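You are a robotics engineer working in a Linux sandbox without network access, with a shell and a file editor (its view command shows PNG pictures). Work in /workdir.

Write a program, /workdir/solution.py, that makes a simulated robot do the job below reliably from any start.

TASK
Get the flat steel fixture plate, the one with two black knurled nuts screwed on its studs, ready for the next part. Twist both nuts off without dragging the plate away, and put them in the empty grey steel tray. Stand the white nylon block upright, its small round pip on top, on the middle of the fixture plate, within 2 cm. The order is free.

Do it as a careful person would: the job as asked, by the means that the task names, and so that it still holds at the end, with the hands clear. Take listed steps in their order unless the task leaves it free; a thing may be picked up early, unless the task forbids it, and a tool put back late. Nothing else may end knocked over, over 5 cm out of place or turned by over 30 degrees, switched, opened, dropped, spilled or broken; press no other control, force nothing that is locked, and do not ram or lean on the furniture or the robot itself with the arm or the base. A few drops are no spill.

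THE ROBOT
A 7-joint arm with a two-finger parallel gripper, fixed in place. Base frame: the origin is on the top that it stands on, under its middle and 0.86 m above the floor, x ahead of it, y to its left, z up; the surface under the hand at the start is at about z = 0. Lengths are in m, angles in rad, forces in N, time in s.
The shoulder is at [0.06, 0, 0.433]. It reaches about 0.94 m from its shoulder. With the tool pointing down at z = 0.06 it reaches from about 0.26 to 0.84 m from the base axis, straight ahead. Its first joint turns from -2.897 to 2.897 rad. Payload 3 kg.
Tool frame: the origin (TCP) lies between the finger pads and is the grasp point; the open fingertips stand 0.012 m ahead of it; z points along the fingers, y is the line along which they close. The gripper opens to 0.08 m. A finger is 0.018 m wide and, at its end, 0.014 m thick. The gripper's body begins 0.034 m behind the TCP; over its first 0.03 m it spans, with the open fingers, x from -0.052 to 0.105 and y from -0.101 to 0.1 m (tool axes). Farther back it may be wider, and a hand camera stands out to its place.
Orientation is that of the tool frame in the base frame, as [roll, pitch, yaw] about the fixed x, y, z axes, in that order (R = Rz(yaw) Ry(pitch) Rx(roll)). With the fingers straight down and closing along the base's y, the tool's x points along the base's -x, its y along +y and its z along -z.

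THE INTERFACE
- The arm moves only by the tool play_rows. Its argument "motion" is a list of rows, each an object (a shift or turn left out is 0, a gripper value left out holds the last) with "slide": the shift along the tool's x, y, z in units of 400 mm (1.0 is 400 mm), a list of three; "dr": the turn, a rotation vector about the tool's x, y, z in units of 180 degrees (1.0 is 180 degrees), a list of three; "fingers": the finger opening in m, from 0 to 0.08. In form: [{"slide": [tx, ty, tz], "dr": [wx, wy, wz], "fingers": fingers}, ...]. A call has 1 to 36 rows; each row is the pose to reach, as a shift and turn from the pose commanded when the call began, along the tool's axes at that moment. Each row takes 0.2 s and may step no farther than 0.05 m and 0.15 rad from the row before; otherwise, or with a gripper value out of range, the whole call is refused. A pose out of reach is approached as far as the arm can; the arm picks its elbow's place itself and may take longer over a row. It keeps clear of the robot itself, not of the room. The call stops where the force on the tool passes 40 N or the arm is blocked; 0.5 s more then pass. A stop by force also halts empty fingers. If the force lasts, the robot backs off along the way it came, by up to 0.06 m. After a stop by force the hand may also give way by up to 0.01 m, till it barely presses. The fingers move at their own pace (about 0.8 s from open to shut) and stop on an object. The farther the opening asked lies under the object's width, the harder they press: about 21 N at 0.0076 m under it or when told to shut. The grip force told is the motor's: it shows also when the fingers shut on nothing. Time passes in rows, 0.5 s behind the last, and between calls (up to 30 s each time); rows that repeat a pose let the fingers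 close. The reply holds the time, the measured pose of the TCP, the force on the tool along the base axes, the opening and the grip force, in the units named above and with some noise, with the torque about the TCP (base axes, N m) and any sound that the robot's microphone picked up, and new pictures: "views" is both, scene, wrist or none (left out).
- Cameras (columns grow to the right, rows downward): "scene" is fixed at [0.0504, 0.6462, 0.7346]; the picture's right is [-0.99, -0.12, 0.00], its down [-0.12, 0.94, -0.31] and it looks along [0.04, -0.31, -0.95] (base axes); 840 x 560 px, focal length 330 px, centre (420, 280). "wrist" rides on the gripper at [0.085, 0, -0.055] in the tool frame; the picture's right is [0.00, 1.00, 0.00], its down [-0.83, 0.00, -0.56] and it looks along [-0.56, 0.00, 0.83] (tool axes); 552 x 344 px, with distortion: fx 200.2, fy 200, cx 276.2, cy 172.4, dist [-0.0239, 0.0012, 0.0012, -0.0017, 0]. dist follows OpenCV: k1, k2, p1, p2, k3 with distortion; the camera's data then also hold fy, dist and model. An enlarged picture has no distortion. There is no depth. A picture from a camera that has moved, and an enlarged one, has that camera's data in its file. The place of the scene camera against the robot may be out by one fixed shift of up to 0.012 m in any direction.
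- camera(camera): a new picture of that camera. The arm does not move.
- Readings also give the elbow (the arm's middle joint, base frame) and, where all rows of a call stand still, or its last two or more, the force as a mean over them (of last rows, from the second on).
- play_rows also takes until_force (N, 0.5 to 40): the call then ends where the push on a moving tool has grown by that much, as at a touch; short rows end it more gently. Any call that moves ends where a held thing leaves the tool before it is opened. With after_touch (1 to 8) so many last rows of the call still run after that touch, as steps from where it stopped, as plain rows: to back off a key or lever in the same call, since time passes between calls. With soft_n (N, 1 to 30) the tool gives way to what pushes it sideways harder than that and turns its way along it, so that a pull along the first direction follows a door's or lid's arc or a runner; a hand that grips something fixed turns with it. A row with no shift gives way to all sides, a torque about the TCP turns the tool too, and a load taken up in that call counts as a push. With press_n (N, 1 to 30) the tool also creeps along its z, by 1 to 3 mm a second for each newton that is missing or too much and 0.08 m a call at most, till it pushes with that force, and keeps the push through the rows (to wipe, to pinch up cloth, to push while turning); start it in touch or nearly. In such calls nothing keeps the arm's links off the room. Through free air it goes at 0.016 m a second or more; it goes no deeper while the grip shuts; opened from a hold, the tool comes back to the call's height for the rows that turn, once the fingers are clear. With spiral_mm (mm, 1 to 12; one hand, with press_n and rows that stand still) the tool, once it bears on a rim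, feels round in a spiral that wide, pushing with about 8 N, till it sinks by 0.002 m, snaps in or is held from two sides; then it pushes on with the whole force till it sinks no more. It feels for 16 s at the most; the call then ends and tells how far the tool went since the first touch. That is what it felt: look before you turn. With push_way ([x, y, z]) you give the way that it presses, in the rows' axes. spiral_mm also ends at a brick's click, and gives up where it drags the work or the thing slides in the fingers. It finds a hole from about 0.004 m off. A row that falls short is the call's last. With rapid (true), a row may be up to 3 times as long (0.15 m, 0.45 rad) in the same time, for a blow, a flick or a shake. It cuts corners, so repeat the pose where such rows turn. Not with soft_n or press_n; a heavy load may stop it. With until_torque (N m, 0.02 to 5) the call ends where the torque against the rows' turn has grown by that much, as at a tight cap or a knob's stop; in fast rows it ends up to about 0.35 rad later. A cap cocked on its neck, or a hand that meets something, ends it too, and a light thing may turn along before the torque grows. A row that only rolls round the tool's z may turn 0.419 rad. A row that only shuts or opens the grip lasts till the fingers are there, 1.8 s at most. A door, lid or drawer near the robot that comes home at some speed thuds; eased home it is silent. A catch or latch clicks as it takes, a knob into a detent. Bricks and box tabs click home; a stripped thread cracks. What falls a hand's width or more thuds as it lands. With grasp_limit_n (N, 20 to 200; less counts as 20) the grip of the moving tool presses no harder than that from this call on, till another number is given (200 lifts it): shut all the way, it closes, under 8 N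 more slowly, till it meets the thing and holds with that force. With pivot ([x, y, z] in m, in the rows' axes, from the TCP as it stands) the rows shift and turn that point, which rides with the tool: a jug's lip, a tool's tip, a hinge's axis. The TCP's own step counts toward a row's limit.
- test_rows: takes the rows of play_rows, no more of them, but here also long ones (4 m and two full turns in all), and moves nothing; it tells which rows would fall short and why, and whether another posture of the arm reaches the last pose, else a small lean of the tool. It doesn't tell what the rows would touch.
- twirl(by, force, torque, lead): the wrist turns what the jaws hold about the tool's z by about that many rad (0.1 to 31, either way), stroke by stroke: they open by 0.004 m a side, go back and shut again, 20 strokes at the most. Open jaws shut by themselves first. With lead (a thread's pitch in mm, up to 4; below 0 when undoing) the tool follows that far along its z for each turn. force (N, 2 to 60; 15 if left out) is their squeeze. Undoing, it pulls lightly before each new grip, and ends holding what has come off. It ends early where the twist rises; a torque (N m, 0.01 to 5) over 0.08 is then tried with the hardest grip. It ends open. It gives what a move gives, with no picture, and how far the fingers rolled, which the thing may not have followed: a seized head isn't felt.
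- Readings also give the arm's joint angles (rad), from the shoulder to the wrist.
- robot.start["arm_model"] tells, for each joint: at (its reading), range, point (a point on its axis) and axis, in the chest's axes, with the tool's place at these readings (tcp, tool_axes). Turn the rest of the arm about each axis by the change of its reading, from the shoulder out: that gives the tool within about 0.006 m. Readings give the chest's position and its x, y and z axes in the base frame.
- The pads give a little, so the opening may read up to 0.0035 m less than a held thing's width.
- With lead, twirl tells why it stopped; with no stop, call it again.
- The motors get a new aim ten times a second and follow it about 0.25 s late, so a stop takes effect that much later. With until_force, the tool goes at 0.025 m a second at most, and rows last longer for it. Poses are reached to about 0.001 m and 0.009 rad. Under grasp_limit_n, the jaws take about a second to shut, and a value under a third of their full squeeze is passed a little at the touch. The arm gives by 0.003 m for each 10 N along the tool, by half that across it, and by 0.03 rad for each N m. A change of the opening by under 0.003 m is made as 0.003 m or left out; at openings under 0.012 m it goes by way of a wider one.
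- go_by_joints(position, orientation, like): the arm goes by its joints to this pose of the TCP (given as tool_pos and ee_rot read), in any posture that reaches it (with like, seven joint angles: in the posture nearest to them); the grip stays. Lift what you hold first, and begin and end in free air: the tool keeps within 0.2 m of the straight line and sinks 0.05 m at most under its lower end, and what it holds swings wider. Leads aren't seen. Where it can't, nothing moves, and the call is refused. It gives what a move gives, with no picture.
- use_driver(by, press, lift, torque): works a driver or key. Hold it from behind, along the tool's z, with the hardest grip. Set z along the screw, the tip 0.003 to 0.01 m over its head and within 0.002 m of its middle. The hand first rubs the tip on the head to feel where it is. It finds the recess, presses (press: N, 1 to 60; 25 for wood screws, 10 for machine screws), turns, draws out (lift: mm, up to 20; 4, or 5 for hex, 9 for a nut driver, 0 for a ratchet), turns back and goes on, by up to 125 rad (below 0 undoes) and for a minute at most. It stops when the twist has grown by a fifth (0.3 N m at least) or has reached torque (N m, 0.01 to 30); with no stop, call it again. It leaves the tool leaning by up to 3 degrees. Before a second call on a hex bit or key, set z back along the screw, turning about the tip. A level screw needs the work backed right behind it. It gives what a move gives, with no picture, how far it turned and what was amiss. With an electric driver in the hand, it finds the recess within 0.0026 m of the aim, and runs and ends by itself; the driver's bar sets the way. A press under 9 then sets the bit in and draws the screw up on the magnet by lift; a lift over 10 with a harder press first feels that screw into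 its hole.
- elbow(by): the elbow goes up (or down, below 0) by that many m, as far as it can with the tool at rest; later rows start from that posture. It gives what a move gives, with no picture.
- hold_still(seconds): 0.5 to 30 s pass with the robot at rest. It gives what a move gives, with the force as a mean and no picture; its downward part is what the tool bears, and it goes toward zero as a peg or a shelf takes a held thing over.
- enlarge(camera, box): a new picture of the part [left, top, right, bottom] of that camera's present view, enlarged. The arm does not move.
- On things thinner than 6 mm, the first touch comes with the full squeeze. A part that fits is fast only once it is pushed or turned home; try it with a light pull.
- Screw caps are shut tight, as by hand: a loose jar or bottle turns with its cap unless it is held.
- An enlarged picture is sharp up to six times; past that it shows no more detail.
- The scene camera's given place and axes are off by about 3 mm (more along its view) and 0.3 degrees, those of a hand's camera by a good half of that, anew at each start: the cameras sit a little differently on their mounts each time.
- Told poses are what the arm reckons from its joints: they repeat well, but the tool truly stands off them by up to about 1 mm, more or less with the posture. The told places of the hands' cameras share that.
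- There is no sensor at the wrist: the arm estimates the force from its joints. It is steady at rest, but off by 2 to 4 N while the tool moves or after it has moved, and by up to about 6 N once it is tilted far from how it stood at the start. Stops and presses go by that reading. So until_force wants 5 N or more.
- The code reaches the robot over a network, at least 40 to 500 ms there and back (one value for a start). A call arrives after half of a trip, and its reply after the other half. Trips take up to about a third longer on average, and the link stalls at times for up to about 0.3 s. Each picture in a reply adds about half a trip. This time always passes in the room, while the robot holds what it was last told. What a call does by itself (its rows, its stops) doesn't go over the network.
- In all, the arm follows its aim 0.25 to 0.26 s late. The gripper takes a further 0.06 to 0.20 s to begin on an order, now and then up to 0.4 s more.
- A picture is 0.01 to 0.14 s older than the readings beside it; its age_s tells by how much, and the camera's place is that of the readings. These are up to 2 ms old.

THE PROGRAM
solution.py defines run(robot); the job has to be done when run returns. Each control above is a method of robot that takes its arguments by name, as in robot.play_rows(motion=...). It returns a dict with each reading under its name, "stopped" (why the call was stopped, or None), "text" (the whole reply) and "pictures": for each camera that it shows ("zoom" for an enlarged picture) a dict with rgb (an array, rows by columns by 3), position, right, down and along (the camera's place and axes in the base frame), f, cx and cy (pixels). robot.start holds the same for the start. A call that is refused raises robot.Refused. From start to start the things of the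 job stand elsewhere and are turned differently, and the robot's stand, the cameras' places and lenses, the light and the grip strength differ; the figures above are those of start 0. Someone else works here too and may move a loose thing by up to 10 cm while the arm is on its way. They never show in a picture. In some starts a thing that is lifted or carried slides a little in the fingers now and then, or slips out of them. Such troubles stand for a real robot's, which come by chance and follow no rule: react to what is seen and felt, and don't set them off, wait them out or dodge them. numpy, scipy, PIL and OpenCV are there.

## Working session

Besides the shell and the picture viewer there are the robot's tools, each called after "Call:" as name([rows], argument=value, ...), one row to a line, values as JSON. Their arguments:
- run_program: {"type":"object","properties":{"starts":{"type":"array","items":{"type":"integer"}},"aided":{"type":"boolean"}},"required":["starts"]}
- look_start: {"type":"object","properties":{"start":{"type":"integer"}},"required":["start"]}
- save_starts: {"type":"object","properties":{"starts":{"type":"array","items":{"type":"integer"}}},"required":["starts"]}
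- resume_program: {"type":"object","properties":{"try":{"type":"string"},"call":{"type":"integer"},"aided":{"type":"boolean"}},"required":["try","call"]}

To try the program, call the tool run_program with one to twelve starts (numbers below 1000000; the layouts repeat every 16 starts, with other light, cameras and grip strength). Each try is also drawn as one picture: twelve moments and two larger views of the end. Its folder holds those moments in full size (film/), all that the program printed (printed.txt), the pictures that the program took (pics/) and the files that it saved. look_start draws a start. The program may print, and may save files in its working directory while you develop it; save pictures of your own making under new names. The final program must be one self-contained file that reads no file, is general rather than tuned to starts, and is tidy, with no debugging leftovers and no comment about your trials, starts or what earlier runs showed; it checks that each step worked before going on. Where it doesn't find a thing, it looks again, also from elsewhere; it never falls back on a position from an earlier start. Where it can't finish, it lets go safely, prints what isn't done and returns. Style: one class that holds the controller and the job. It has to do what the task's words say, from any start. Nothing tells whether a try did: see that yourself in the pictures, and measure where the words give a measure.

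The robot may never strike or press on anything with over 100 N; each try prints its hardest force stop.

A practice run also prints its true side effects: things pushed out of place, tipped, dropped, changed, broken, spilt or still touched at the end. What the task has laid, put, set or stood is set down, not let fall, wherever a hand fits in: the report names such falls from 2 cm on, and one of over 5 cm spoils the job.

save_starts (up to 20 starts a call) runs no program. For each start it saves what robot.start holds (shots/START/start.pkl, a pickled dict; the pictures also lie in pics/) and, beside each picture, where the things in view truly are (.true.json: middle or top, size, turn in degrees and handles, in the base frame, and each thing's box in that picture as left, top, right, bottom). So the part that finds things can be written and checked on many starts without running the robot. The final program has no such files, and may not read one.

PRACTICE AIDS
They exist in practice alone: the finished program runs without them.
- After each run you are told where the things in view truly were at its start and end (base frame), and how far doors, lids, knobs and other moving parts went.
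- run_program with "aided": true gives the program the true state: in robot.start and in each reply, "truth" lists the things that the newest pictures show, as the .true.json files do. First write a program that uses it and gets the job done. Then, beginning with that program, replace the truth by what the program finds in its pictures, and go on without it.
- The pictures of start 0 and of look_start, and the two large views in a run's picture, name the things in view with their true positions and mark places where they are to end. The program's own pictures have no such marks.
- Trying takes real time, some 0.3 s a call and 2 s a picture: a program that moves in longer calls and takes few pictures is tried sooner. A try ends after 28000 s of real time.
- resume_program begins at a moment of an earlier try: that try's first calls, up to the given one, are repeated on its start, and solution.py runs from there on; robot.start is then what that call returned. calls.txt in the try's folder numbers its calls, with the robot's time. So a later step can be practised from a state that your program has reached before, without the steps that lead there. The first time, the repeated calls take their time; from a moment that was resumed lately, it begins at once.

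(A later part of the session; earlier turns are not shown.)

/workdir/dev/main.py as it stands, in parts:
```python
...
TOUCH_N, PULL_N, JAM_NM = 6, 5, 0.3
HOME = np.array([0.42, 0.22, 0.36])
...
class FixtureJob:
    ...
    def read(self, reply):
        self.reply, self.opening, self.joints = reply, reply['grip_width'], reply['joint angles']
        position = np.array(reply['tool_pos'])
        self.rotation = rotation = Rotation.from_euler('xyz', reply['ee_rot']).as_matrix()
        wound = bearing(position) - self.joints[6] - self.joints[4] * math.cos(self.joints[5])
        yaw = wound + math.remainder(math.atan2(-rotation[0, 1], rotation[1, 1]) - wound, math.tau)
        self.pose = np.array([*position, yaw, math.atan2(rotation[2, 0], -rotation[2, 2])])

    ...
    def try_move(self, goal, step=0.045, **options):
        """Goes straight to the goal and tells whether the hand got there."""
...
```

Call:
run_program(starts=[5012,5013,5014,5015,5016,5017,5018,5019,5020,5021,5022,5023])

```text
start 5012: the program ran to its end; ended at 758 s after 286 calls; force stops 0; side effects: none; picture: runs/024_start5012/film.png
truly, at the start (base frame, m): fixture plate middle [0.474, 0.474, 0.023], turned 45.0 degrees; arbor tray top [0.651, 0.65, 0.004], turned 45.0 degrees; nylon blank middle [0.281, 0.678, 0.022], turned 45.0 degrees; press ram middle [0.057, 0.438, 0.243], slid to 0.0 (shut 0.0, open 0.06); press lever middle [0.04, 0.529, 0.326], turned to 0.0 degrees (shut 0.0, open 150.0); steel flat middle [-0.064, 0.248, 0.006], turned 45.0 degrees; grey rag middle [-0.164, 0.337, 0.003], its own corners [[-0.167, 0.193, 0.003], [-0.024, 0.329, 0.003], [-0.159, 0.474, 0.004], [-0.303, 0.339, 0.003]], 100% lying open; steel flat middle [-0.021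, 0.205, 0.006], turned 45.0 degrees; rear bush middle [0.163, 0.544, 0.027], slid to 0.0 (shut 0.0, open 0.016); oil pot middle [-0.247, 0.516, 0.023], turned 45.0 degrees; front bush middle [0.226, 0.481, 0.027], slid to 0.0 (shut 0.0, open 0.016); lid middle [-0.382, 0.481, 0.216], turned 45.0 degrees; steel link middle [0.174, 0.556, 0.011], turned 45.0 degrees; steel link middle [0.238, 0.492, 0.011], turned 45.0 degrees; oil can middle [-0.219, 0.643, 0.093], turned 45.0 degrees; chip brush middle [-0.336, 0.364, 0.008], turned 49.0 degrees
truly, at the end (base frame, m): fixture plate middle [0.474, 0.474, 0.023], turned 45.0 degrees; arbor tray top [0.651, 0.651, 0.004], turned 45.0 degrees; nylon blank middle [0.475, 0.474, 0.042], turned -45.0 degrees; nylon pip middle [0.475, 0.474, 0.064], slid to 0.0 (shut 0.0, open 0.005); front bush middle [0.226, 0.481, 0.027], slid to 0.0 (shut 0.0, open 0.016); steel link middle [0.238, 0.492, 0.011], turned 45.0 degrees; knurled nut middle [0.607, 0.594, 0.014], turned -161.0 degrees; knurled nut middle [0.624, 0.635, 0.014], turned -161.0 degrees; collet nut middle [0.389, 0.785, 0.083], turned 45.0 degrees; collet middle [0.389, 0.785, 0.072], turned 65.0 degrees; rear bush middle [0.163, 0.544, 0.027], slid to 0.0 (shut 0.0, open 0.016); steel link middle [0.174, 0.556, 0.011], turned 45.0 degrees; arbor tray middle [0.651, 0.651, 0.02], turned 45.0 degrees; collet middle [0.191, 0.707, 0.024], turned 45.0 degrees; press ram middle [0.057, 0.438, 0.243], slid to 0.0 (shut 0.0, open 0.06); collet tray middle [0.205, 0.757, 0.01], turned 45.0 degrees
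truly, parts that move: press ram slides from 0 (shut) to 60 (open) mm: 0 at the start, 0 to 0 on the way, 0 at the end; press lever turns from 0 (shut) to 150 (open) degrees: 0 at the start, 0 to 0 on the way, 0 at the end; rear bush slides from 0 (shut) to 16 (open) mm: 0 at the start, 0 to 0 on the way, 0 at the end; front bush slides from 0 (shut) to 16 (open) mm: 0 at the start, 0 to 0 on the way, 0 at the end; nylon pip slides from 0 (shut) to 5 (open) mm: -0 at the start, -0 to -0 on the way, 0 at the end; aluminium pip slides from 0 (shut) to 5 (open) mm: -0 at the start, -0 to -0 on the way, -0 at the end; brass pip slides from 0 (shut) to 5 (open) mm: 0 at the start, 0 to 0 on the way, 0 at the end
Setback: the nylon block is no longer where it was.
Done: both nuts lie in the tray and the block stands on the middle of the plate.

start 5013: the program ran to its end; ended at 510 s after 238 calls; force stops 0; side effects: none; picture: runs/024_start5013/film.png
truly, at the start (base frame, m): fixture plate middle [0.438, 0.438, 0.023], turned 45.0 degrees; arbor tray top [0.615, 0.615, 0.004], turned 45.0 degrees; nylon blank middle [0.441, 0.722, 0.022], turned 45.0 degrees; knurled nut middle [0.41, 0.41, 0.038], turned 45.0 degrees; front bush middle [0.191, 0.445, 0.027], slid to 0.0 (shut 0.0, open 0.016); steel link middle [0.202, 0.457, 0.011], turned 45.0 degrees; knurled nut middle [0.467, 0.467, 0.038], turned 45.0 degrees; steel link middle [0.139, 0.52, 0.011], turned 45.0 degrees
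truly, at the end (base frame, m): fixture plate middle [0.439, 0.437, 0.023], turned 45.0 degrees; arbor tray top [0.615, 0.615, 0.004], turned 45.0 degrees; nylon blank middle [0.439, 0.438, 0.042], turned 158.0 degrees; nylon pip middle [0.439, 0.438, 0.064], slid to 0.0 (shut 0.0, open 0.005); knurled nut middle [0.565, 0.564, 0.014], turned 129.0 degrees; knurled nut middle [0.604, 0.595, 0.014], turned -162.0 degrees; collet nut middle [0.354, 0.749, 0.083], turned 45.0 degrees; collet middle [0.354, 0.749, 0.072], turned 65.0 degrees; arbor tray middle [0.615, 0.615, 0.02], turned 45.0 degrees; collet chuck middle [0.354, 0.749, 0.042], turned 45.0 degrees; aluminium pip middle [0.576, 0.781, 0.044], slid to -0.0 (shut 0.0, open 0.005); aluminium blank middle [0.576, 0.781, 0.022], turned 45.0 degrees
truly, parts that move: front bush slides from 0 (shut) to 16 (open) mm: 0 at the start, 0 to 0 on the way, 0 at the end; nylon pip slides from 0 (shut) to 5 (open) mm: -0 at the start, -0 to -0 on the way, 0 at the end; aluminium pip slides from 0 (shut) to 5 (open) mm: -0 at the start, -0 to -0 on the way, -0 at the end; rear bush slides from 0 (shut) to 16 (open) mm: 0 at the start, 0 to 0 on the way, 0 at the end; brass pip slides from 0 (shut) to 5 (open) mm: 0 at the start, 0 to 0 on the way, 0 at the end
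Done: both nuts lie in the tray and the block stands on the middle of the plate.

start 5014: the program ran to its end; ended at 535 s after 246 calls; force stops 0; side effects: none; picture: runs/024_start5014/film.png
truly, at the start (base frame, m): fixture plate middle [0.438, 0.438, 0.023], turned 45.0 degrees; arbor tray top [0.615, 0.615, 0.004], turned 45.0 degrees; nylon blank middle [0.245, 0.587, 0.022], turned 45.0 degrees; press lever middle [0.005, 0.493, 0.326], turned to 0.0 degrees (shut 0.0, open 150.0); measuring jug middle [-0.11, 0.725, 0.073], turned -45.0 degrees; press ram middle [0.021, 0.403, 0.243], slid to 0.0 (shut 0.0, open 0.06); end mill middle [0.014, 0.75, 0.055], turned 45.0 degrees; end mill middle [0.046, 0.781, 0.057], turned 45.0 degrees; end mill middle [0.078, 0.813, 0.059], turned 45.0 degrees; collet middle [0.129, 0.716, 0.024], turned 85.0 degrees; end mill middle [0.11, 0.845, 0.061], turned 45.0 degrees; collet middle [0.156, 0.672, 0.024], turned 45.0 degrees; end mill stand middle [0.094, 0.829, 0.02], turned 45.0 degrees; rear bush middle [0.127, 0.509, 0.027], slid to 0.0 (shut 0.0, open 0.016); end mill middle [0.141, 0.877, 0.063], turned 45.0 degrees; collet middle [0.182, 0.769, 0.024], turned 105.0 degrees
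truly, at the end (base frame, m): fixture plate middle [0.438, 0.439, 0.023], turned 46.0 degrees; arbor tray top [0.615, 0.615, 0.004], turned 45.0 degrees; nylon blank middle [0.44, 0.44, 0.042], turned 46.0 degrees; nylon pip middle [0.44, 0.44, 0.064], slid to 0.0 (shut 0.0, open 0.005); front bush middle [0.191, 0.445, 0.027], slid to 0.0 (shut 0.0, open 0.016); steel link middle [0.202, 0.457, 0.011], turned 45.0 degrees; knurled nut middle [0.564, 0.564, 0.014], turned 133.0 degrees; knurled nut middle [0.589, 0.601, 0.014], turned -162.0 degrees; collet nut middle [0.354, 0.75, 0.083], turned 45.0 degrees; rear bush middle [0.127, 0.509, 0.027], slid to 0.0 (shut 0.0, open 0.016); steel link middle [0.139, 0.52, 0.011], turned 45.0 degrees; arbor tray middle [0.615, 0.615, 0.02], turned 45.0 degrees; collet chuck middle [0.354, 0.75, 0.042], turned 45.0 degrees; collet middle [0.156, 0.672, 0.024], turned 45.0 degrees; middle bench drawer middle [0.474, 0.516, -0.15], slid to 0.0 (shut 0.0, open 0.36); press ram middle [0.021, 0.403, 0.243], slid to 0.0 (shut 0.0, open 0.06)
truly, parts that move: press lever turns from 0 (shut) to 150 (open) degrees: 0 at the start, 0 to 0 on the way, 0 at the end; press ram slides from 0 (shut) to 60 (open) mm: 0 at the start, 0 to 0 on the way, 0 at the end; rear bush slides from 0 (shut) to 16 (open) mm: 0 at the start, 0 to 0 on the way, 0 at the end; front bush slides from 0 (shut) to 16 (open) mm: 0 at the start, 0 to 0 on the way, 0 at the end; middle bench drawer slides from 0 (shut) to 360 (open) mm: 0 at the start, 0 to 0 on the way, 0 at the end; nylon pip slides from 0 (shut) to 5 (open) mm: -0 at the start, -0 to -0 on the way, 0 at the end; aluminium pip slides from 0 (shut) to 5 (open) mm: -0 at the start, -0 to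 -0 on the way, -0 at the end; brass pip slides from 0 (shut) to 5 (open) mm: 0 at the start, 0 to 0 on the way, 0 at the end
Done: both nuts lie in the tray and the block stands on the middle of the plate.

start 5015: the program ran to its end; ended at 592 s after 277 calls; force stops 0; side effects: none; picture: runs/024_start5015/film.png
truly, at the start (base frame, m): fixture plate middle [0.438, 0.438, 0.023], turned 45.0 degrees; arbor tray top [0.615, 0.615, 0.004], turned 45.0 degrees; nylon blank middle [0.49, 0.718, 0.022], turned 45.0 degrees; knurled nut middle [0.41, 0.41, 0.038], turned 45.0 degrees
truly, at the end (base frame, m): fixture plate middle [0.437, 0.438, 0.023], turned 46.0 degrees; arbor tray top [0.615, 0.615, 0.004], turned 45.0 degrees; nylon blank middle [0.437, 0.437, 0.042], turned 113.0 degrees; nylon pip middle [0.437, 0.437, 0.064], slid to 0.0 (shut 0.0, open 0.005); front bush middle [0.191, 0.445, 0.027], slid to 0.0 (shut 0.0, open 0.016); steel link middle [0.202, 0.457, 0.011], turned 45.0 degrees; knurled nut middle [0.564, 0.565, 0.014], turned -163.0 degrees; knurled nut middle [0.598, 0.602, 0.014], turned -160.0 degrees; collet nut middle [0.354, 0.749, 0.083], turned 45.0 degrees; rear bush middle [0.127, 0.509, 0.027], slid to 0.0 (shut 0.0, open 0.016); steel link middle [0.139, 0.52, 0.011], turned 45.0 degrees; collet chuck middle [0.354, 0.749, 0.042], turned 45.0 degrees; arbor tray middle [0.615, 0.615, 0.02], turned 45.0 degrees; collet middle [0.156, 0.672, 0.024], turned 45.0 degrees; middle bench drawer middle [0.474, 0.516, -0.15], slid to 0.0 (shut 0.0, open 0.36); press ram middle [0.021, 0.403, 0.243], slid to 0.0 (shut 0.0, open 0.06)
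truly, parts that move: front bush slides from 0 (shut) to 16 (open) mm: 0 at the start, 0 to 0 on the way, 0 at the end; middle bench drawer slides from 0 (shut) to 360 (open) mm: 0 at the start, 0 to 0 on the way, 0 at the end; rear bush slides from 0 (shut) to 16 (open) mm: 0 at the start, 0 to 0 on the way, 0 at the end; press lever turns from 0 (shut) to 150 (open) degrees: 0 at the start, 0 to 0 on the way, 0 at the end; nylon pip slides from 0 (shut) to 5 (open) mm: -0 at the start, -0 to -0 on the way, 0 at the end; aluminium pip slides from 0 (shut) to 5 (open) mm: -0 at the start, -0 to -0 on the way, -0 at the end; brass pip slides from 0 (shut) to 5 (open) mm: 0 at the start, 0 to 0 on the way, 0 at the end; right bench drawer slides from 0 (shut) to 360 (open) mm: 0 at the start, 0 to 0 on the way, 0 at the end
Setback: the nylon block is no longer where it was.
Done: both nuts lie in the tray and the block stands on the middle of the plate.

start 5016: the program ran to its end; ended at 519 s after 236 calls; force stops 0; side effects: none; picture: runs/024_start5016/film.png
truly, at the start (base frame, m): fixture plate middle [0.438, 0.438, 0.023], turned 45.0 degrees; arbor tray top [0.615, 0.615, 0.004], turned 45.0 degrees; nylon blank middle [0.248, 0.667, 0.022], turned 45.0 degrees; knurled nut middle [0.41, 0.41, 0.038], turned 45.0 degrees; knurled nut middle [0.467, 0.467, 0.038], turned 45.0 degrees; front bush middle [0.191, 0.445, 0.027], slid to 0.0 (shut 0.0, open 0.016); steel link middle [0.202, 0.457, 0.011], turned 45.0 degrees; press ram middle [0.021, 0.403, 0.243], slid to 0.0 (shut 0.0, open 0.06); rear bush middle [0.127, 0.509, 0.027], slid to 0.0 (shut 0.0, open 0.016); arbor tray middle [0.615, 0.615, 0.02], turned 45.0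 degrees; steel link middle [0.139, 0.52, 0.011], turned 45.0 degrees
truly, at the end (base frame, m): fixture plate middle [0.437, 0.437, 0.023], turned 46.0 degrees; arbor tray top [0.615, 0.615, 0.004], turned 45.0 degrees; nylon blank middle [0.439, 0.439, 0.042], turned -44.0 degrees; nylon pip middle [0.439, 0.439, 0.064], slid to 0.0 (shut 0.0, open 0.005); front bush middle [0.191, 0.445, 0.027], slid to 0.0 (shut 0.0, open 0.016); steel link middle [0.202, 0.457, 0.011], turned 45.0 degrees; knurled nut middle [0.566, 0.563, 0.014], turned -163.0 degrees; knurled nut middle [0.586, 0.6, 0.014], turned -156.0 degrees; collet nut middle [0.354, 0.75, 0.083], turned 45.0 degrees; collet middle [0.354, 0.75, 0.072], turned 65.0 degrees; rear bush middle [0.127, 0.509, 0.027], slid to 0.0 (shut 0.0, open 0.016); steel link middle [0.139, 0.52, 0.011], turned 45.0 degrees; arbor tray middle [0.615, 0.615, 0.02], turned 45.0 degrees; collet chuck middle [0.354, 0.75, 0.042], turned 45.0 degrees; collet middle [0.156, 0.672, 0.024], turned 45.0 degrees; press ram middle [0.021, 0.403, 0.243], slid to 0.0 (shut 0.0, open 0.06)
truly, parts that move: front bush slides from 0 (shut) to 16 (open) mm: 0 at the start, 0 to 0 on the way, 0 at the end; press ram slides from 0 (shut) to 60 (open) mm: 0 at the start, 0 to 0 on the way, 0 at the end; rear bush slides from 0 (shut) to 16 (open) mm: 0 at the start, 0 to 0 on the way, 0 at the end; nylon pip slides from 0 (shut) to 5 (open) mm: -0 at the start, -0 to -0 on the way, 0 at the end; aluminium pip slides from 0 (shut) to 5 (open) mm: -0 at the start, -0 to -0 on the way, -0 at the end; press lever turns from 0 (shut) to 150 (open) degrees: 0 at the start, 0 to 0 on the way, 0 at the end; brass pip slides from 0 (shut)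 to 5 (open) mm: 0 at the start, 0 to 0 on the way, 0 at the end
Done: both nuts lie in the tray and the block stands on the middle of the plate.

start 5017: the program ran to its end; ended at 556 s after 242 calls; force stops 0; side effects: none; picture: runs/024_start5017/film.png
truly, at the start (base frame, m): fixture plate middle [0.403, 0.403, 0.023], turned 45.0 degrees; arbor tray top [0.58, 0.58, 0.004], turned 45.0 degrees; nylon blank middle [0.531, 0.404, 0.022], turned 45.0 degrees; nylon pip middle [0.531, 0.404, 0.044], slid to -0.0 (shut 0.0, open 0.005); knurled nut middle [0.375, 0.375, 0.038], turned 45.0 degrees; knurled nut middle [0.431, 0.431, 0.038], turned 45.0 degrees
truly, at the end (base frame, m): fixture plate middle [0.401, 0.402, 0.023], turned 45.0 degrees; arbor tray top [0.58, 0.58, 0.004], turned 45.0 degrees; nylon blank middle [0.401, 0.401, 0.042], turned 45.0 degrees; nylon pip middle [0.401, 0.401, 0.064], slid to 0.0 (shut 0.0, open 0.005); front bush middle [0.156, 0.41, 0.027], slid to 0.0 (shut 0.0, open 0.016); steel link middle [0.167, 0.421, 0.011], turned 45.0 degrees; knurled nut middle [0.529, 0.53, 0.014], turned 108.0 degrees; knurled nut middle [0.563, 0.563, 0.014], turned -163.0 degrees; collet nut middle [0.318, 0.714, 0.083], turned 45.0 degrees; rear bush middle [0.092, 0.474, 0.027], slid to 0.0 (shut 0.0, open 0.016); collet middle [0.318, 0.714, 0.072], turned 65.0 degrees; steel link middle [0.103, 0.485, 0.011], turned 45.0 degrees; arbor tray middle [0.58, 0.58, 0.02], turned 45.0 degrees; collet middle [0.12, 0.636, 0.024], turned 45.0 degrees; press ram middle [-0.014, 0.368, 0.243], slid to 0.0 (shut 0.0, open 0.06); collet tray middle [0.134, 0.686, 0.01], turned 45.0 degrees
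truly, parts that move: nylon pip slides from 0 (shut) to 5 (open) mm: -0 at the start, -0 to -0 on the way, 0 at the end; front bush slides from 0 (shut) to 16 (open) mm: 0 at the start, 0 to 0 on the way, 0 at the end; middle bench drawer slides from 0 (shut) to 360 (open) mm: 0 at the start, 0 to 0 on the way, 0 at the end; rear bush slides from 0 (shut) to 16 (open) mm: 0 at the start, 0 to 0 on the way, 0 at the end; press ram slides from 0 (shut) to 60 (open) mm: 0 at the start, 0 to 0 on the way, 0 at the end; press lever turns from 0 (shut) to 150 (open) degrees: 0 at the start, 0 to 0 on the way, 0 at the end; aluminium pip slides from 0 (shut) to 5 (open) mm: -0 at the start, -0 to -0 on the way, -0 at the end; brass pip slides from 0 (shut) to 5 (open) mm: 0 at the start, 0 to 0 on the way, 0 at the end
Done: both nuts lie in the tray and the block stands on the middle of the plate.

start 5018: the program ran to its end; ended at 541 s after 249 calls; force stops 0; side effects: none; picture: runs/024_start5018/film.png
truly, at the start (base frame, m): fixture plate middle [0.474, 0.474, 0.023], turned 45.0 degrees; arbor tray top [0.651, 0.651, 0.004], turned 45.0 degrees; nylon blank middle [0.328, 0.597, 0.022], turned 45.0 degrees; press ram middle [0.057, 0.438, 0.243], slid to 0.0 (shut 0.0, open 0.06); front bush middle [0.226, 0.481, 0.027], slid to 0.0 (shut 0.0, open 0.016); steel link middle [0.238, 0.492, 0.011], turned 45.0 degrees; knurled nut middle [0.445, 0.445, 0.038], turned 45.0 degrees; press lever middle [0.04, 0.529, 0.326], turned to 0.0 degrees (shut 0.0, open 150.0); nylon pip middle [0.328, 0.597, 0.044], slid to -0.0 (shut 0.0, open 0.005); rear bush middle [0.163, 0.544, 0.027], slid to 0.0 (shut 0.0, open 0.016); steel link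 middle [0.174, 0.556, 0.011], turned 45.0 degrees; knurled nut middle [0.502, 0.502, 0.038], turned 45.0 degrees; collet middle [0.191, 0.707, 0.024], turned 45.0 degrees; collet nut middle [0.389, 0.785, 0.083], turned 45.0 degrees; collet middle [0.389, 0.785, 0.072], turned 65.0 degrees; collet middle [0.164, 0.751, 0.024], turned 85.0 degrees
truly, at the end (base frame, m): fixture plate middle [0.473, 0.474, 0.023], turned 46.0 degrees; arbor tray top [0.651, 0.651, 0.004], turned 45.0 degrees; nylon blank middle [0.474, 0.473, 0.042], turned 46.0 degrees; nylon pip middle [0.474, 0.473, 0.064], slid to 0.0 (shut 0.0, open 0.005); front bush middle [0.226, 0.481, 0.027], slid to 0.0 (shut 0.0, open 0.016); steel link middle [0.238, 0.492, 0.011], turned 45.0 degrees; knurled nut middle [0.6, 0.6, 0.014], turned 109.0 degrees; knurled nut middle [0.642, 0.62, 0.014], turned -110.0 degrees; collet nut middle [0.389, 0.785, 0.083], turned 45.0 degrees; rear bush middle [0.163, 0.544, 0.027], slid to 0.0 (shut 0.0, open 0.016); steel link middle [0.174, 0.556, 0.011], turned 45.0 degrees; arbor tray middle [0.651, 0.651, 0.02], turned 45.0 degrees; collet chuck middle [0.389, 0.785, 0.042], turned 45.0 degrees; collet middle [0.191, 0.707, 0.024], turned 45.0 degrees; middle bench drawer middle [0.509, 0.552, -0.15], slid to 0.0 (shut 0.0, open 0.36); press ram middle [0.057, 0.438, 0.243], slid to 0.0 (shut 0.0, open 0.06)
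truly, parts that move: press ram slides from 0 (shut) to 60 (open) mm: 0 at the start, 0 to 0 on the way, 0 at the end; front bush slides from 0 (shut) to 16 (open) mm: 0 at the start, 0 to 0 on the way, 0 at the end; press lever turns from 0 (shut) to 150 (open) degrees: 0 at the start, 0 to 0 on the way, 0 at the end; nylon pip slides from 0 (shut) to 5 (open) mm: -0 at the start, -0 to -0 on the way, 0 at the end; rear bush slides from 0 (shut) to 16 (open) mm: 0 at the start, 0 to 0 on the way, 0 at the end; middle bench drawer slides from 0 (shut) to 360 (open) mm: 0 at the start, 0 to 0 on the way, 0 at the end; aluminium pip slides from 0 (shut) to 5 (open) mm: -0 at the start, -0 to -0 on the way, -0 at the end; brass pip slides from 0 (shut) to 5 (open) mm: 0 at the start, 0 to 0 on the way, 0 at the end
Done: both nuts lie in the tray and the block stands on the middle of the plate.

start 5019: the program ran to its end; ended at 585 s after 253 calls; force stops 0; side effects: none; picture: runs/024_start5019/film.png
truly, at the start (base frame, m): fixture plate middle [0.438, 0.438, 0.023], turned 45.0 degrees; arbor tray top [0.615, 0.615, 0.004], turned 45.0 degrees; nylon blank middle [0.203, 0.59, 0.022], turned 45.0 degrees; front bush middle [0.191, 0.445, 0.027], slid to 0.0 (shut 0.0, open 0.016); press ram middle [0.021, 0.403, 0.243], slid to 0.0 (shut 0.0, open 0.06); steel link middle [0.202, 0.457, 0.011], turned 45.0 degrees; knurled nut middle [0.41, 0.41, 0.038], turned 45.0 degrees; nylon pip middle [0.203, 0.59, 0.044], slid to -0.0 (shut 0.0, open 0.005); rear bush middle [0.127, 0.509, 0.027], slid to 0.0 (shut 0.0, open 0.016); press lever middle [0.005, 0.493, 0.326], turned to 0.0 degrees (shut 0.0, open 150.0); steel link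 middle [0.139, 0.52, 0.011], turned 45.0 degrees; knurled nut middle [0.467, 0.467, 0.038], turned 45.0 degrees; collet middle [0.156, 0.672, 0.024], turned 45.0 degrees; collet nut middle [0.354, 0.75, 0.083], turned 45.0 degrees; collet middle [0.354, 0.75, 0.072], turned 65.0 degrees; collet middle [0.129, 0.716, 0.024], turned 85.0 degrees
truly, at the end (base frame, m): fixture plate middle [0.437, 0.437, 0.023], turned 45.0 degrees; arbor tray top [0.615, 0.615, 0.004], turned 45.0 degrees; nylon blank middle [0.438, 0.437, 0.042], turned 45.0 degrees; nylon pip middle [0.438, 0.437, 0.064], slid to 0.0 (shut 0.0, open 0.005); front bush middle [0.191, 0.445, 0.027], slid to 0.0 (shut 0.0, open 0.016); steel link middle [0.202, 0.457, 0.011], turned 45.0 degrees; knurled nut middle [0.566, 0.565, 0.014], turned 117.0 degrees; knurled nut middle [0.599, 0.6, 0.014], turned -108.0 degrees; rear bush middle [0.127, 0.509, 0.027], slid to 0.0 (shut 0.0, open 0.016); steel link middle [0.139, 0.52, 0.011], turned 45.0 degrees; arbor tray middle [0.615, 0.615, 0.02], turned 45.0 degrees; press ram middle [0.021, 0.403, 0.243], slid to 0.0 (shut 0.0, open 0.06); collet tray middle [0.17, 0.721, 0.01], turned 45.0 degrees; press lever middle [0.005, 0.493, 0.326], turned to 0.0 degrees (shut 0.0, open 150.0); aluminium blank middle [0.576, 0.781, 0.022], turned 45.0 degrees
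truly, parts that move: front bush slides from 0 (shut) to 16 (open) mm: 0 at the start, 0 to 0 on the way, 0 at the end; press ram slides from 0 (shut) to 60 (open) mm: 0 at the start, 0 to 0 on the way, 0 at the end; nylon pip slides from 0 (shut) to 5 (open) mm: -0 at the start, -0 to -0 on the way, 0 at the end; rear bush slides from 0 (shut) to 16 (open) mm: 0 at the start, 0 to 0 on the way, 0 at the end; press lever turns from 0 (shut) to 150 (open) degrees: 0 at the start, 0 to 0 on the way, 0 at the end; aluminium pip slides from 0 (shut) to 5 (open) mm: -0 at the start, -0 to -0 on the way, -0 at the end; brass pip slides from 0 (shut) to 5 (open) mm: 0 at the start, 0 to 0 on the way, 0 at the end
Done: both nuts lie in the tray and the block stands on the middle of the plate.

start 5020: the program ran to its end; ended at 584 s after 251 calls; force stops 0; side effects: none; picture: runs/024_start5020/film.png
truly, at the start (base frame, m): fixture plate middle [0.474, 0.474, 0.023], turned 45.0 degrees; arbor tray top [0.651, 0.65, 0.004], turned 45.0 degrees; nylon blank middle [0.427, 0.6, 0.022], turned 45.0 degrees; knurled nut middle [0.446, 0.445, 0.038], turned 45.0 degrees; knurled nut middle [0.502, 0.502, 0.038], turned 45.0 degrees; front bush middle [0.226, 0.481, 0.027], slid to 0.0 (shut 0.0, open 0.016); steel link middle [0.238, 0.492, 0.011], turned 45.0 degrees; press ram middle [0.057, 0.438, 0.243], slid to 0.0 (shut 0.0, open 0.06); nylon pip middle [0.427, 0.6, 0.044], slid to -0.0 (shut 0.0, open 0.005); rear bush middle [0.163, 0.544, 0.027], slid to 0.0 (shut 0.0, open 0.016); steel link middle [0.174, 0.556, 0.011], turned 45.0 degrees
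truly, at the end (base frame, m): fixture plate middle [0.472, 0.473, 0.023], turned 46.0 degrees; arbor tray top [0.651, 0.65, 0.004], turned 45.0 degrees; nylon blank middle [0.473, 0.472, 0.042], turned 45.0 degrees; nylon pip middle [0.473, 0.472, 0.064], slid to 0.0 (shut 0.0, open 0.005); front bush middle [0.226, 0.481, 0.027], slid to 0.0 (shut 0.0, open 0.016); steel link middle [0.238, 0.492, 0.011], turned 45.0 degrees; knurled nut middle [0.601, 0.602, 0.014], turned -109.0 degrees; knurled nut middle [0.64, 0.623, 0.014], turned -153.0 degrees; collet nut middle [0.389, 0.785, 0.083], turned 45.0 degrees; rear bush middle [0.163, 0.544, 0.027], slid to 0.0 (shut 0.0, open 0.016); steel link middle [0.174, 0.556, 0.011], turned 45.0 degrees; arbor tray middle [0.651, 0.65, 0.02], turned 45.0 degrees; collet chuck middle [0.389, 0.785, 0.042], turned 45.0 degrees; collet middle [0.191, 0.707, 0.024], turned 45.0 degrees; middle bench drawer middle [0.509, 0.552, -0.15], slid to 0.0 (shut 0.0, open 0.36); press ram middle [0.057, 0.438, 0.243], slid to 0.0 (shut 0.0, open 0.06)
truly, parts that move: front bush slides from 0 (shut) to 16 (open) mm: 0 at the start, 0 to 0 on the way, 0 at the end; press ram slides from 0 (shut) to 60 (open) mm: 0 at the start, 0 to 0 on the way, 0 at the end; nylon pip slides from 0 (shut) to 5 (open) mm: -0 at the start, -0 to -0 on the way, 0 at the end; rear bush slides from 0 (shut) to 16 (open) mm: 0 at the start, 0 to 0 on the way, 0 at the end; middle bench drawer slides from 0 (shut) to 360 (open) mm: 0 at the start, 0 to 0 on the way, 0 at the end; aluminium pip slides from 0 (shut) to 5 (open) mm: -0 at the start, -0 to -0 on the way, -0 at the end; brass pip slides from 0 (shut) to 5 (open) mm: 0 at the start, 0 to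 0 on the way, 0 at the end; right bench drawer slides from 0 (shut) to 360 (open) mm: 0 at the start, 0 to 0 on the way, 0 at the end
Done: both nuts lie in the tray and the block stands on the middle of the plate.

start 5021: the program ran to its end; ended at 36 s after 5 calls; force stops 0; side effects: none; picture: runs/024_start5021/film.png
truly, at the start (base frame, m): fixture plate middle [0.438, 0.438, 0.023], turned 45.0 degrees; arbor tray top [0.615, 0.615, 0.004], turned 45.0 degrees; nylon blank middle [0.335, 0.603, 0.022], turned 45.0 degrees; press lever middle [0.005, 0.493, 0.326], turned to 0.0 degrees (shut 0.0, open 150.0); press ram middle [0.021, 0.403, 0.243], slid to 0.0 (shut 0.0, open 0.06); end mill middle [0.014, 0.75, 0.055], turned 45.0 degrees; measuring jug middle [-0.109, 0.725, 0.073], turned -45.0 degrees; end mill middle [0.046, 0.781, 0.057], turned 45.0 degrees; end mill middle [0.078, 0.813, 0.059], turned 45.0 degrees; collet middle [0.129, 0.716, 0.024], turned 85.0 degrees; end mill middle [0.11, 0.845, 0.061], turned 45.0 degrees; collet middle [0.156, 0.672, 0.024], turned 45.0 degrees; end mill stand middle [0.094, 0.829, 0.02], turned 45.0 degrees; end mill middle [0.142, 0.877, 0.063], turned 45.0 degrees; rear bush middle [0.127, 0.509, 0.027], slid to 0.0 (shut 0.0, open 0.016); collet middle [0.182, 0.769, 0.024], turned 105.0 degrees
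truly, at the end (base frame, m): fixture plate middle [0.438, 0.438, 0.023], turned 45.0 degrees; arbor tray top [0.615, 0.615, 0.004], turned 45.0 degrees; nylon blank middle [0.335, 0.603, 0.022], turned 45.0 degrees; knurled nut middle [0.41, 0.41, 0.038], turned 45.0 degrees; knurled nut middle [0.467, 0.467, 0.038], turned 45.0 degrees; nylon pip middle [0.335, 0.603, 0.044], slid to -0.0 (shut 0.0, open 0.005); press ram middle [0.021, 0.403, 0.243], slid to 0.0 (shut 0.0, open 0.06); front bush middle [0.191, 0.445, 0.027], slid to 0.0 (shut 0.0, open 0.016); steel link middle [0.202, 0.457, 0.011], turned 45.0 degrees; press lever middle [0.005, 0.493, 0.326], turned to 0.0 degrees (shut 0.0, open 150.0); rear bush middle [0.127, 0.509, 0.027], slid to 0.0 (shut 0.0, open 0.016); steel link middle [0.139, 0.52, 0.011], turned 45.0 degrees; collet nut middle [0.354, 0.749, 0.083], turned 45.0 degrees; collet middle [0.354, 0.749, 0.072], turned 65.0 degrees
truly, parts that move: press lever turns from 0 (shut) to 150 (open) degrees: 0 at the start, 0 to 0 on the way, 0 at the end; press ram slides from 0 (shut) to 60 (open) mm: 0 at the start, 0 to 0 on the way, 0 at the end; rear bush slides from 0 (shut) to 16 (open) mm: 0 at the start, 0 to 0 on the way, 0 at the end; front bush slides from 0 (shut) to 16 (open) mm: 0 at the start, 0 to 0 on the way, 0 at the end; nylon pip slides from 0 (shut) to 5 (open) mm: -0 at the start, -0 to -0 on the way, -0 at the end
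Setback: the hand fell short of its aim (stopped in row 7: the force on the tool changed by as much as was asked; the commanded pose now lies on the row's line, as far along as the tool got).
Not done: the two nuts are not both in the tray; the block does not stand on the middle of the plate.

start 5022: the program ran to its end; ended at 591 s after 282 calls; force stops 0; side effects: none; picture: runs/024_start5022/film.png
truly, at the start (base frame, m): fixture plate middle [0.403, 0.403, 0.023], turned 45.0 degrees; arbor tray top [0.58, 0.58, 0.004], turned 45.0 degrees; nylon blank middle [0.309, 0.562, 0.022], turned 45.0 degrees; knurled nut middle [0.375, 0.375, 0.038], turned 45.0 degrees; knurled nut middle [0.431, 0.431, 0.038], turned 45.0 degrees
truly, at the end (base frame, m): fixture plate middle [0.403, 0.403, 0.023], turned 45.0 degrees; arbor tray top [0.58, 0.58, 0.004], turned 45.0 degrees; nylon blank middle [0.402, 0.403, 0.042], turned 45.0 degrees; nylon pip middle [0.402, 0.403, 0.064], slid to 0.0 (shut 0.0, open 0.005); front bush middle [0.156, 0.41, 0.027], slid to 0.0 (shut 0.0, open 0.016); steel link middle [0.167, 0.421, 0.011], turned 45.0 degrees; knurled nut middle [0.529, 0.528, 0.014], turned -165.0 degrees; knurled nut middle [0.56, 0.559, 0.014], turned 97.0 degrees; collet nut middle [0.318, 0.714, 0.083], turned 45.0 degrees; collet middle [0.318, 0.714, 0.072], turned 65.0 degrees; rear bush middle [0.092, 0.474, 0.027], slid to 0.0 (shut 0.0, open 0.016); steel link middle [0.103, 0.485, 0.011], turned 45.0 degrees; collet chuck middle [0.318, 0.714, 0.042], turned 45.0 degrees; arbor tray middle [0.58, 0.58, 0.02], turned 45.0 degrees; collet middle [0.12, 0.636, 0.024], turned 45.0 degrees; press ram middle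 [-0.014, 0.368, 0.243], slid to 0.0 (shut 0.0, open 0.06)
truly, parts that move: front bush slides from 0 (shut) to 16 (open) mm: 0 at the start, 0 to 0 on the way, 0 at the end; nylon pip slides from 0 (shut) to 5 (open) mm: -0 at the start, -0 to -0 on the way, 0 at the end; middle bench drawer slides from 0 (shut) to 360 (open) mm: 0 at the start, 0 to 0 on the way, 0 at the end; rear bush slides from 0 (shut) to 16 (open) mm: 0 at the start, 0 to 0 on the way, 0 at the end; press ram slides from 0 (shut) to 60 (open) mm: 0 at the start, 0 to 0 on the way, 0 at the end; press lever turns from 0 (shut) to 150 (open) degrees: 0 at the start, 0 to 0 on the way, 0 at the end; aluminium pip slides from 0 (shut) to 5 (open) mm: -0 at the start, -0 to -0 on the way, -0 at the end; brass pip slides from 0 (shut) to 5 (open) mm: 0 at the start, 0 to 0 on the way, 0 at the end
Setback: the nylon block is no longer where it was.
Done: both nuts lie in the tray and the block stands on the middle of the plate.

start 5023: the program ran to its end; ended at 537 s after 261 calls; force stops 0; side effects: none; picture: runs/024_start5023/film.png
truly, at the start (base frame, m): fixture plate middle [0.42, 0.0, 0.023], turned 0.0 degrees; arbor tray top [0.67, 0.0, 0.004], turned 0.0 degrees; nylon blank middle [0.696, 0.234, 0.022], turned 0.0 degrees; knurled nut middle [0.46, 0.0, 0.038], turned 0.0 degrees; knurled nut middle [0.38, 0.0, 0.038], turned 0.0 degrees; arbor tray middle [0.67, 0.0, 0.02], turned 0.0 degrees
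truly, at the end (base frame, m): fixture plate middle [0.422, -0.001, 0.023], turned 1.0 degrees; arbor tray top [0.67, 0.0, 0.004], turned 0.0 degrees; nylon blank middle [0.421, -0.002, 0.042], turned -179.0 degrees; nylon pip middle [0.421, -0.002, 0.064], slid to 0.0 (shut 0.0, open 0.005); knurled nut middle [0.598, 0.0, 0.014], turned 153.0 degrees; front bush middle [0.25, 0.18, 0.027], slid to 0.0 (shut 0.0, open 0.016); steel link middle [0.266, 0.18, 0.011], turned 0.0 degrees; knurled nut middle [0.635, 0.008, 0.014], turned -114.0 degrees; collet nut middle [0.58, 0.28, 0.083], turned 0.0 degrees; collet middle [0.58, 0.28, 0.072], turned 20.0 degrees; rear bush middle [0.25, 0.27, 0.027], slid to 0.0 (shut 0.0, open 0.016); arbor tray middle [0.67, 0.0, 0.02], turned 0.0 degrees; steel link middle [0.266, 0.27, 0.011], turned 0.0 degrees; collet chuck middle [0.58, 0.28, 0.042], turned 0.0 degrees; collet middle [0.385, 0.365, 0.024], turned 0.0 degrees; press ram middle [0.1, 0.27, 0.243], slid to 0.0 (shut 0.0, open 0.06)
truly, parts that move: press lever turns from 0 (shut) to 150 (open) degrees: 0 at the start, 0 to 0 on the way, 0 at the end; press ram slides from 0 (shut) to 60 (open) mm: 0 at the start, 0 to 0 on the way, 0 at the end; front bush slides from 0 (shut) to 16 (open) mm: 0 at the start, 0 to 0 on the way, 0 at the end; rear bush slides from 0 (shut) to 16 (open) mm: 0 at the start, 0 to 0 on the way, 0 at the end; middle bench drawer slides from 0 (shut) to 360 (open) mm: 0 at the start, 0 to 0 on the way, 0 at the end; nylon pip slides from 0 (shut) to 5 (open) mm: -0 at the start, -0 to -0 on the way, 0 at the end; aluminium pip slides from 0 (shut) to 5 (open) mm: -0 at the start, -0 to -0 on the way, -0 at the end; brass pip slides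 from 0 (shut) to 5 (open) mm: 0 at the start, 0 to 0 on the way, 0 at the end
Done: both nuts lie in the tray and the block stands on the middle of the plate.
```

```bash
cd /workdir && cat runs/024_start5021/calls.txt | cut -c1-600; cat runs/024_start5021/printed.txt; ls runs/024_start5021 runs/024_start5021/film runs/024_start5021/pics
```

```text
1 6.2 s play_rows
2 12.1 s play_rows
3 18.1 s play_rows
4 24.1 s play_rows
5 36.4 s play_rows
Setback: the hand fell short of its aim (stopped in row 7: the force on the tool changed by as much as was asked; the commanded pose now lies on the row's line, as far along as the tool got).
Not done: the two nuts are not both in the tray; the block does not stand on the middle of the plate.
runs/024_start5021:
calls.txt
film
film.png
pics
printed.txt
solution.py

runs/024_start5021/film:
00_0s.png
01_6s.png
02_6s.png
03_12s.png
04_12s.png
05_18s.png
06_18s.png
07_24s.png
08_24s.png
09_36s.png
10_36s.png
11_36s.png

runs/024_start5021/pics:
000_scene.json
000_scene.png
000_wrist.json
000_wrist.png
```

View /workdir/runs/024_start5021/film.png

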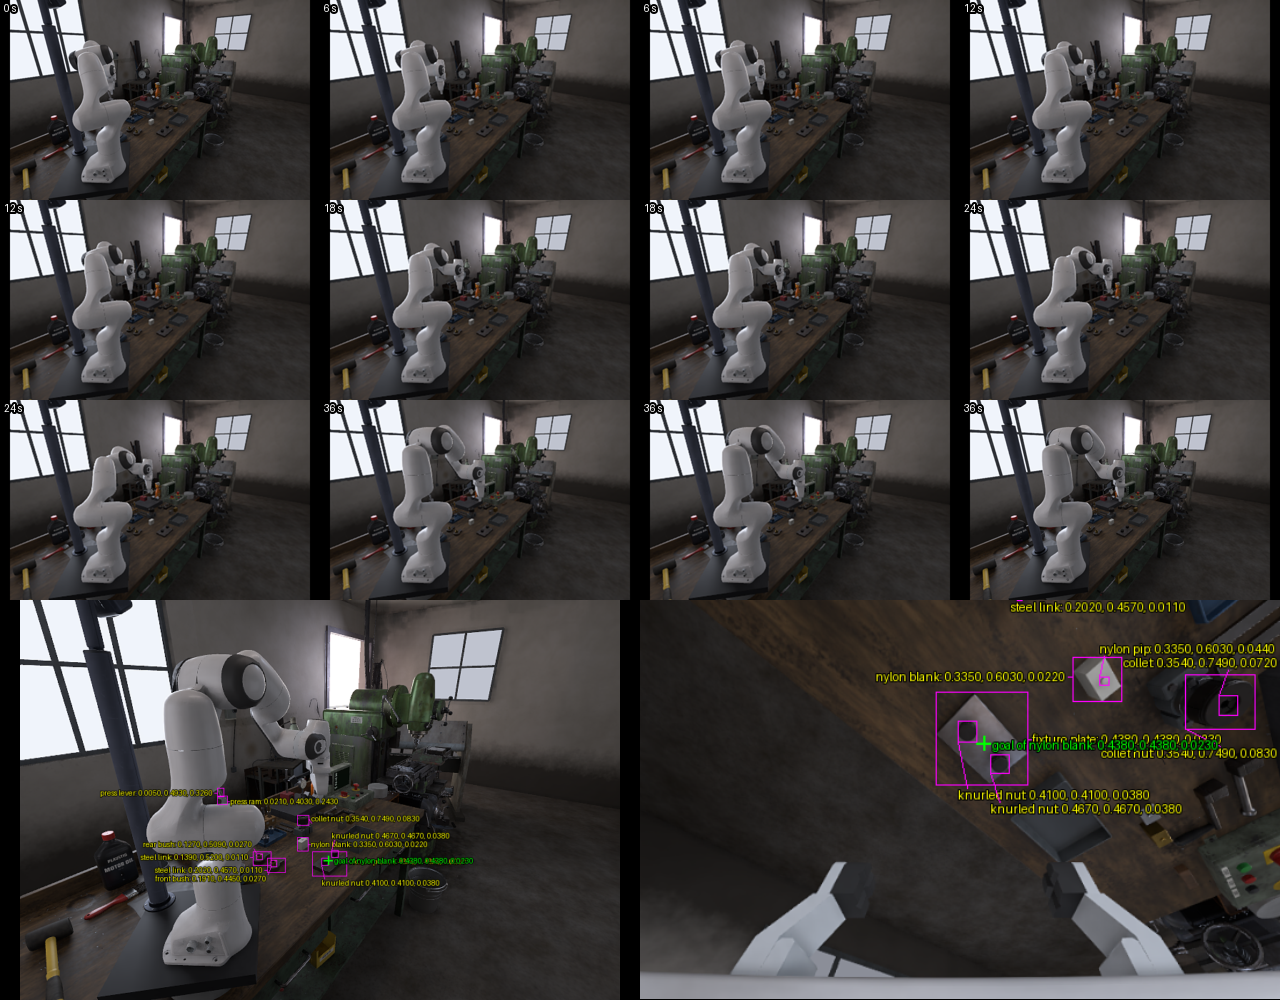

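```bash
cd /workdir
cat > dev/e7.py <<'E'


def run(robot):
    job = FixtureJob(robot)
    def show(tag):
        r = job.reply
        print(tag, np.round(job.pose, 3), 'F', r['wrist_force'], 'q', np.round(job.joints, 2), 'stop', bool(r['stopped']))
    show('resume')
    goal = np.array([*HOME, *job.pose[3:]])
    for _ in range(3):
        ok = job.try_move(goal, until_force=TOUCH_N)
        show('moved')
        job.read(robot.hold_still(seconds=1.0))
        show('rest')
        if ok:
            break
E
cat dev/main.py dev/e7.py > solution.py
```

```text
(no output)
```

Call:
resume_program(try="024_start5021", call=4)

```text
start 5021: the program crashed; ended at 24 s after 0 calls; force stops 0; side effects: none; picture: runs/025_start5021/film.png
truly, at the start (base frame, m): fixture plate middle [0.438, 0.438, 0.023], turned 45.0 degrees; arbor tray top [0.615, 0.615, 0.004], turned 45.0 degrees; nylon blank middle [0.335, 0.603, 0.022], turned 45.0 degrees; press lever middle [0.005, 0.493, 0.326], turned to 0.0 degrees (shut 0.0, open 150.0); press ram middle [0.021, 0.403, 0.243], slid to 0.0 (shut 0.0, open 0.06); end mill middle [0.014, 0.75, 0.055], turned 45.0 degrees; measuring jug middle [-0.109, 0.725, 0.073], turned -45.0 degrees; end mill middle [0.046, 0.781, 0.057], turned 45.0 degrees; end mill middle [0.078, 0.813, 0.059], turned 45.0 degrees; collet middle [0.129, 0.716, 0.024], turned 85.0 degrees; end mill middle [0.11, 0.845, 0.061], turned 45.0 degrees; collet middle [0.156, 0.672, 0.024], turned 45.0 degrees; end mill stand middle [0.094, 0.829, 0.02], turned 45.0 degrees; end mill middle [0.142, 0.877, 0.063], turned 45.0 degrees; rear bush middle [0.127, 0.509, 0.027], slid to 0.0 (shut 0.0, open 0.016); collet middle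 [0.182, 0.769, 0.024], turned 105.0 degrees
truly, at the end (base frame, m): fixture plate middle [0.438, 0.438, 0.023], turned 45.0 degrees; arbor tray top [0.615, 0.615, 0.004], turned 45.0 degrees; nylon blank middle [0.335, 0.603, 0.022], turned 45.0 degrees; collet nut middle [0.354, 0.749, 0.083], turned 45.0 degrees; collet middle [0.354, 0.749, 0.072], turned 65.0 degrees; nylon pip middle [0.335, 0.603, 0.044], slid to -0.0 (shut 0.0, open 0.005); collet chuck middle [0.354, 0.749, 0.042], turned 45.0 degrees; collet middle [0.156, 0.672, 0.024], turned 45.0 degrees; collet middle [0.182, 0.769, 0.024], turned 105.0 degrees; collet tray middle [0.17, 0.721, 0.01], turned 45.0 degrees; parallel bar middle [0.251, 0.817, 0.004], turned 135.0 degrees; parallel bar middle [0.279, 0.845, 0.004], turned 137.0 degrees; end mill middle [0.142, 0.877, 0.063], turned 45.0 degrees; end mill middle [0.173, 0.909, 0.067], turned 45.0 degrees; gauge needle middle [0.389, 1.026, 0.2], turned to -0.1 degrees (shut 0.0, open 360.0); knurled nut middle [0.467, 0.467, 0.038], turned 45.0 degrees
truly, parts that move: press lever turns from 0 (shut) to 150 (open) degrees: 0 at the start, 0 to 0 on the way, 0 at the end; press ram slides from 0 (shut) to 60 (open) mm: 0 at the start, 0 to 0 on the way, 0 at the end; rear bush slides from 0 (shut) to 16 (open) mm: 0 at the start, 0 to 0 on the way, 0 at the end; nylon pip slides from 0 (shut) to 5 (open) mm: -0 at the start, -0 to -0 on the way, -0 at the end; gauge needle turns from 0 (shut) to 360 (open) degrees: -0.1 at the start, -0.1 to -0.1 on the way, -0.1 at the end
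Traceback (most recent call last):
  File "solution.py", line 915, in run
    job = FixtureJob(robot)
  File "solution.py", line 379, in __init__
    picture = robot.start['pictures']['wrist']
              ~~~~~~~~~~~~~~~~~~~~~~~^^^^^^^^^
KeyError: 'wrist'
```

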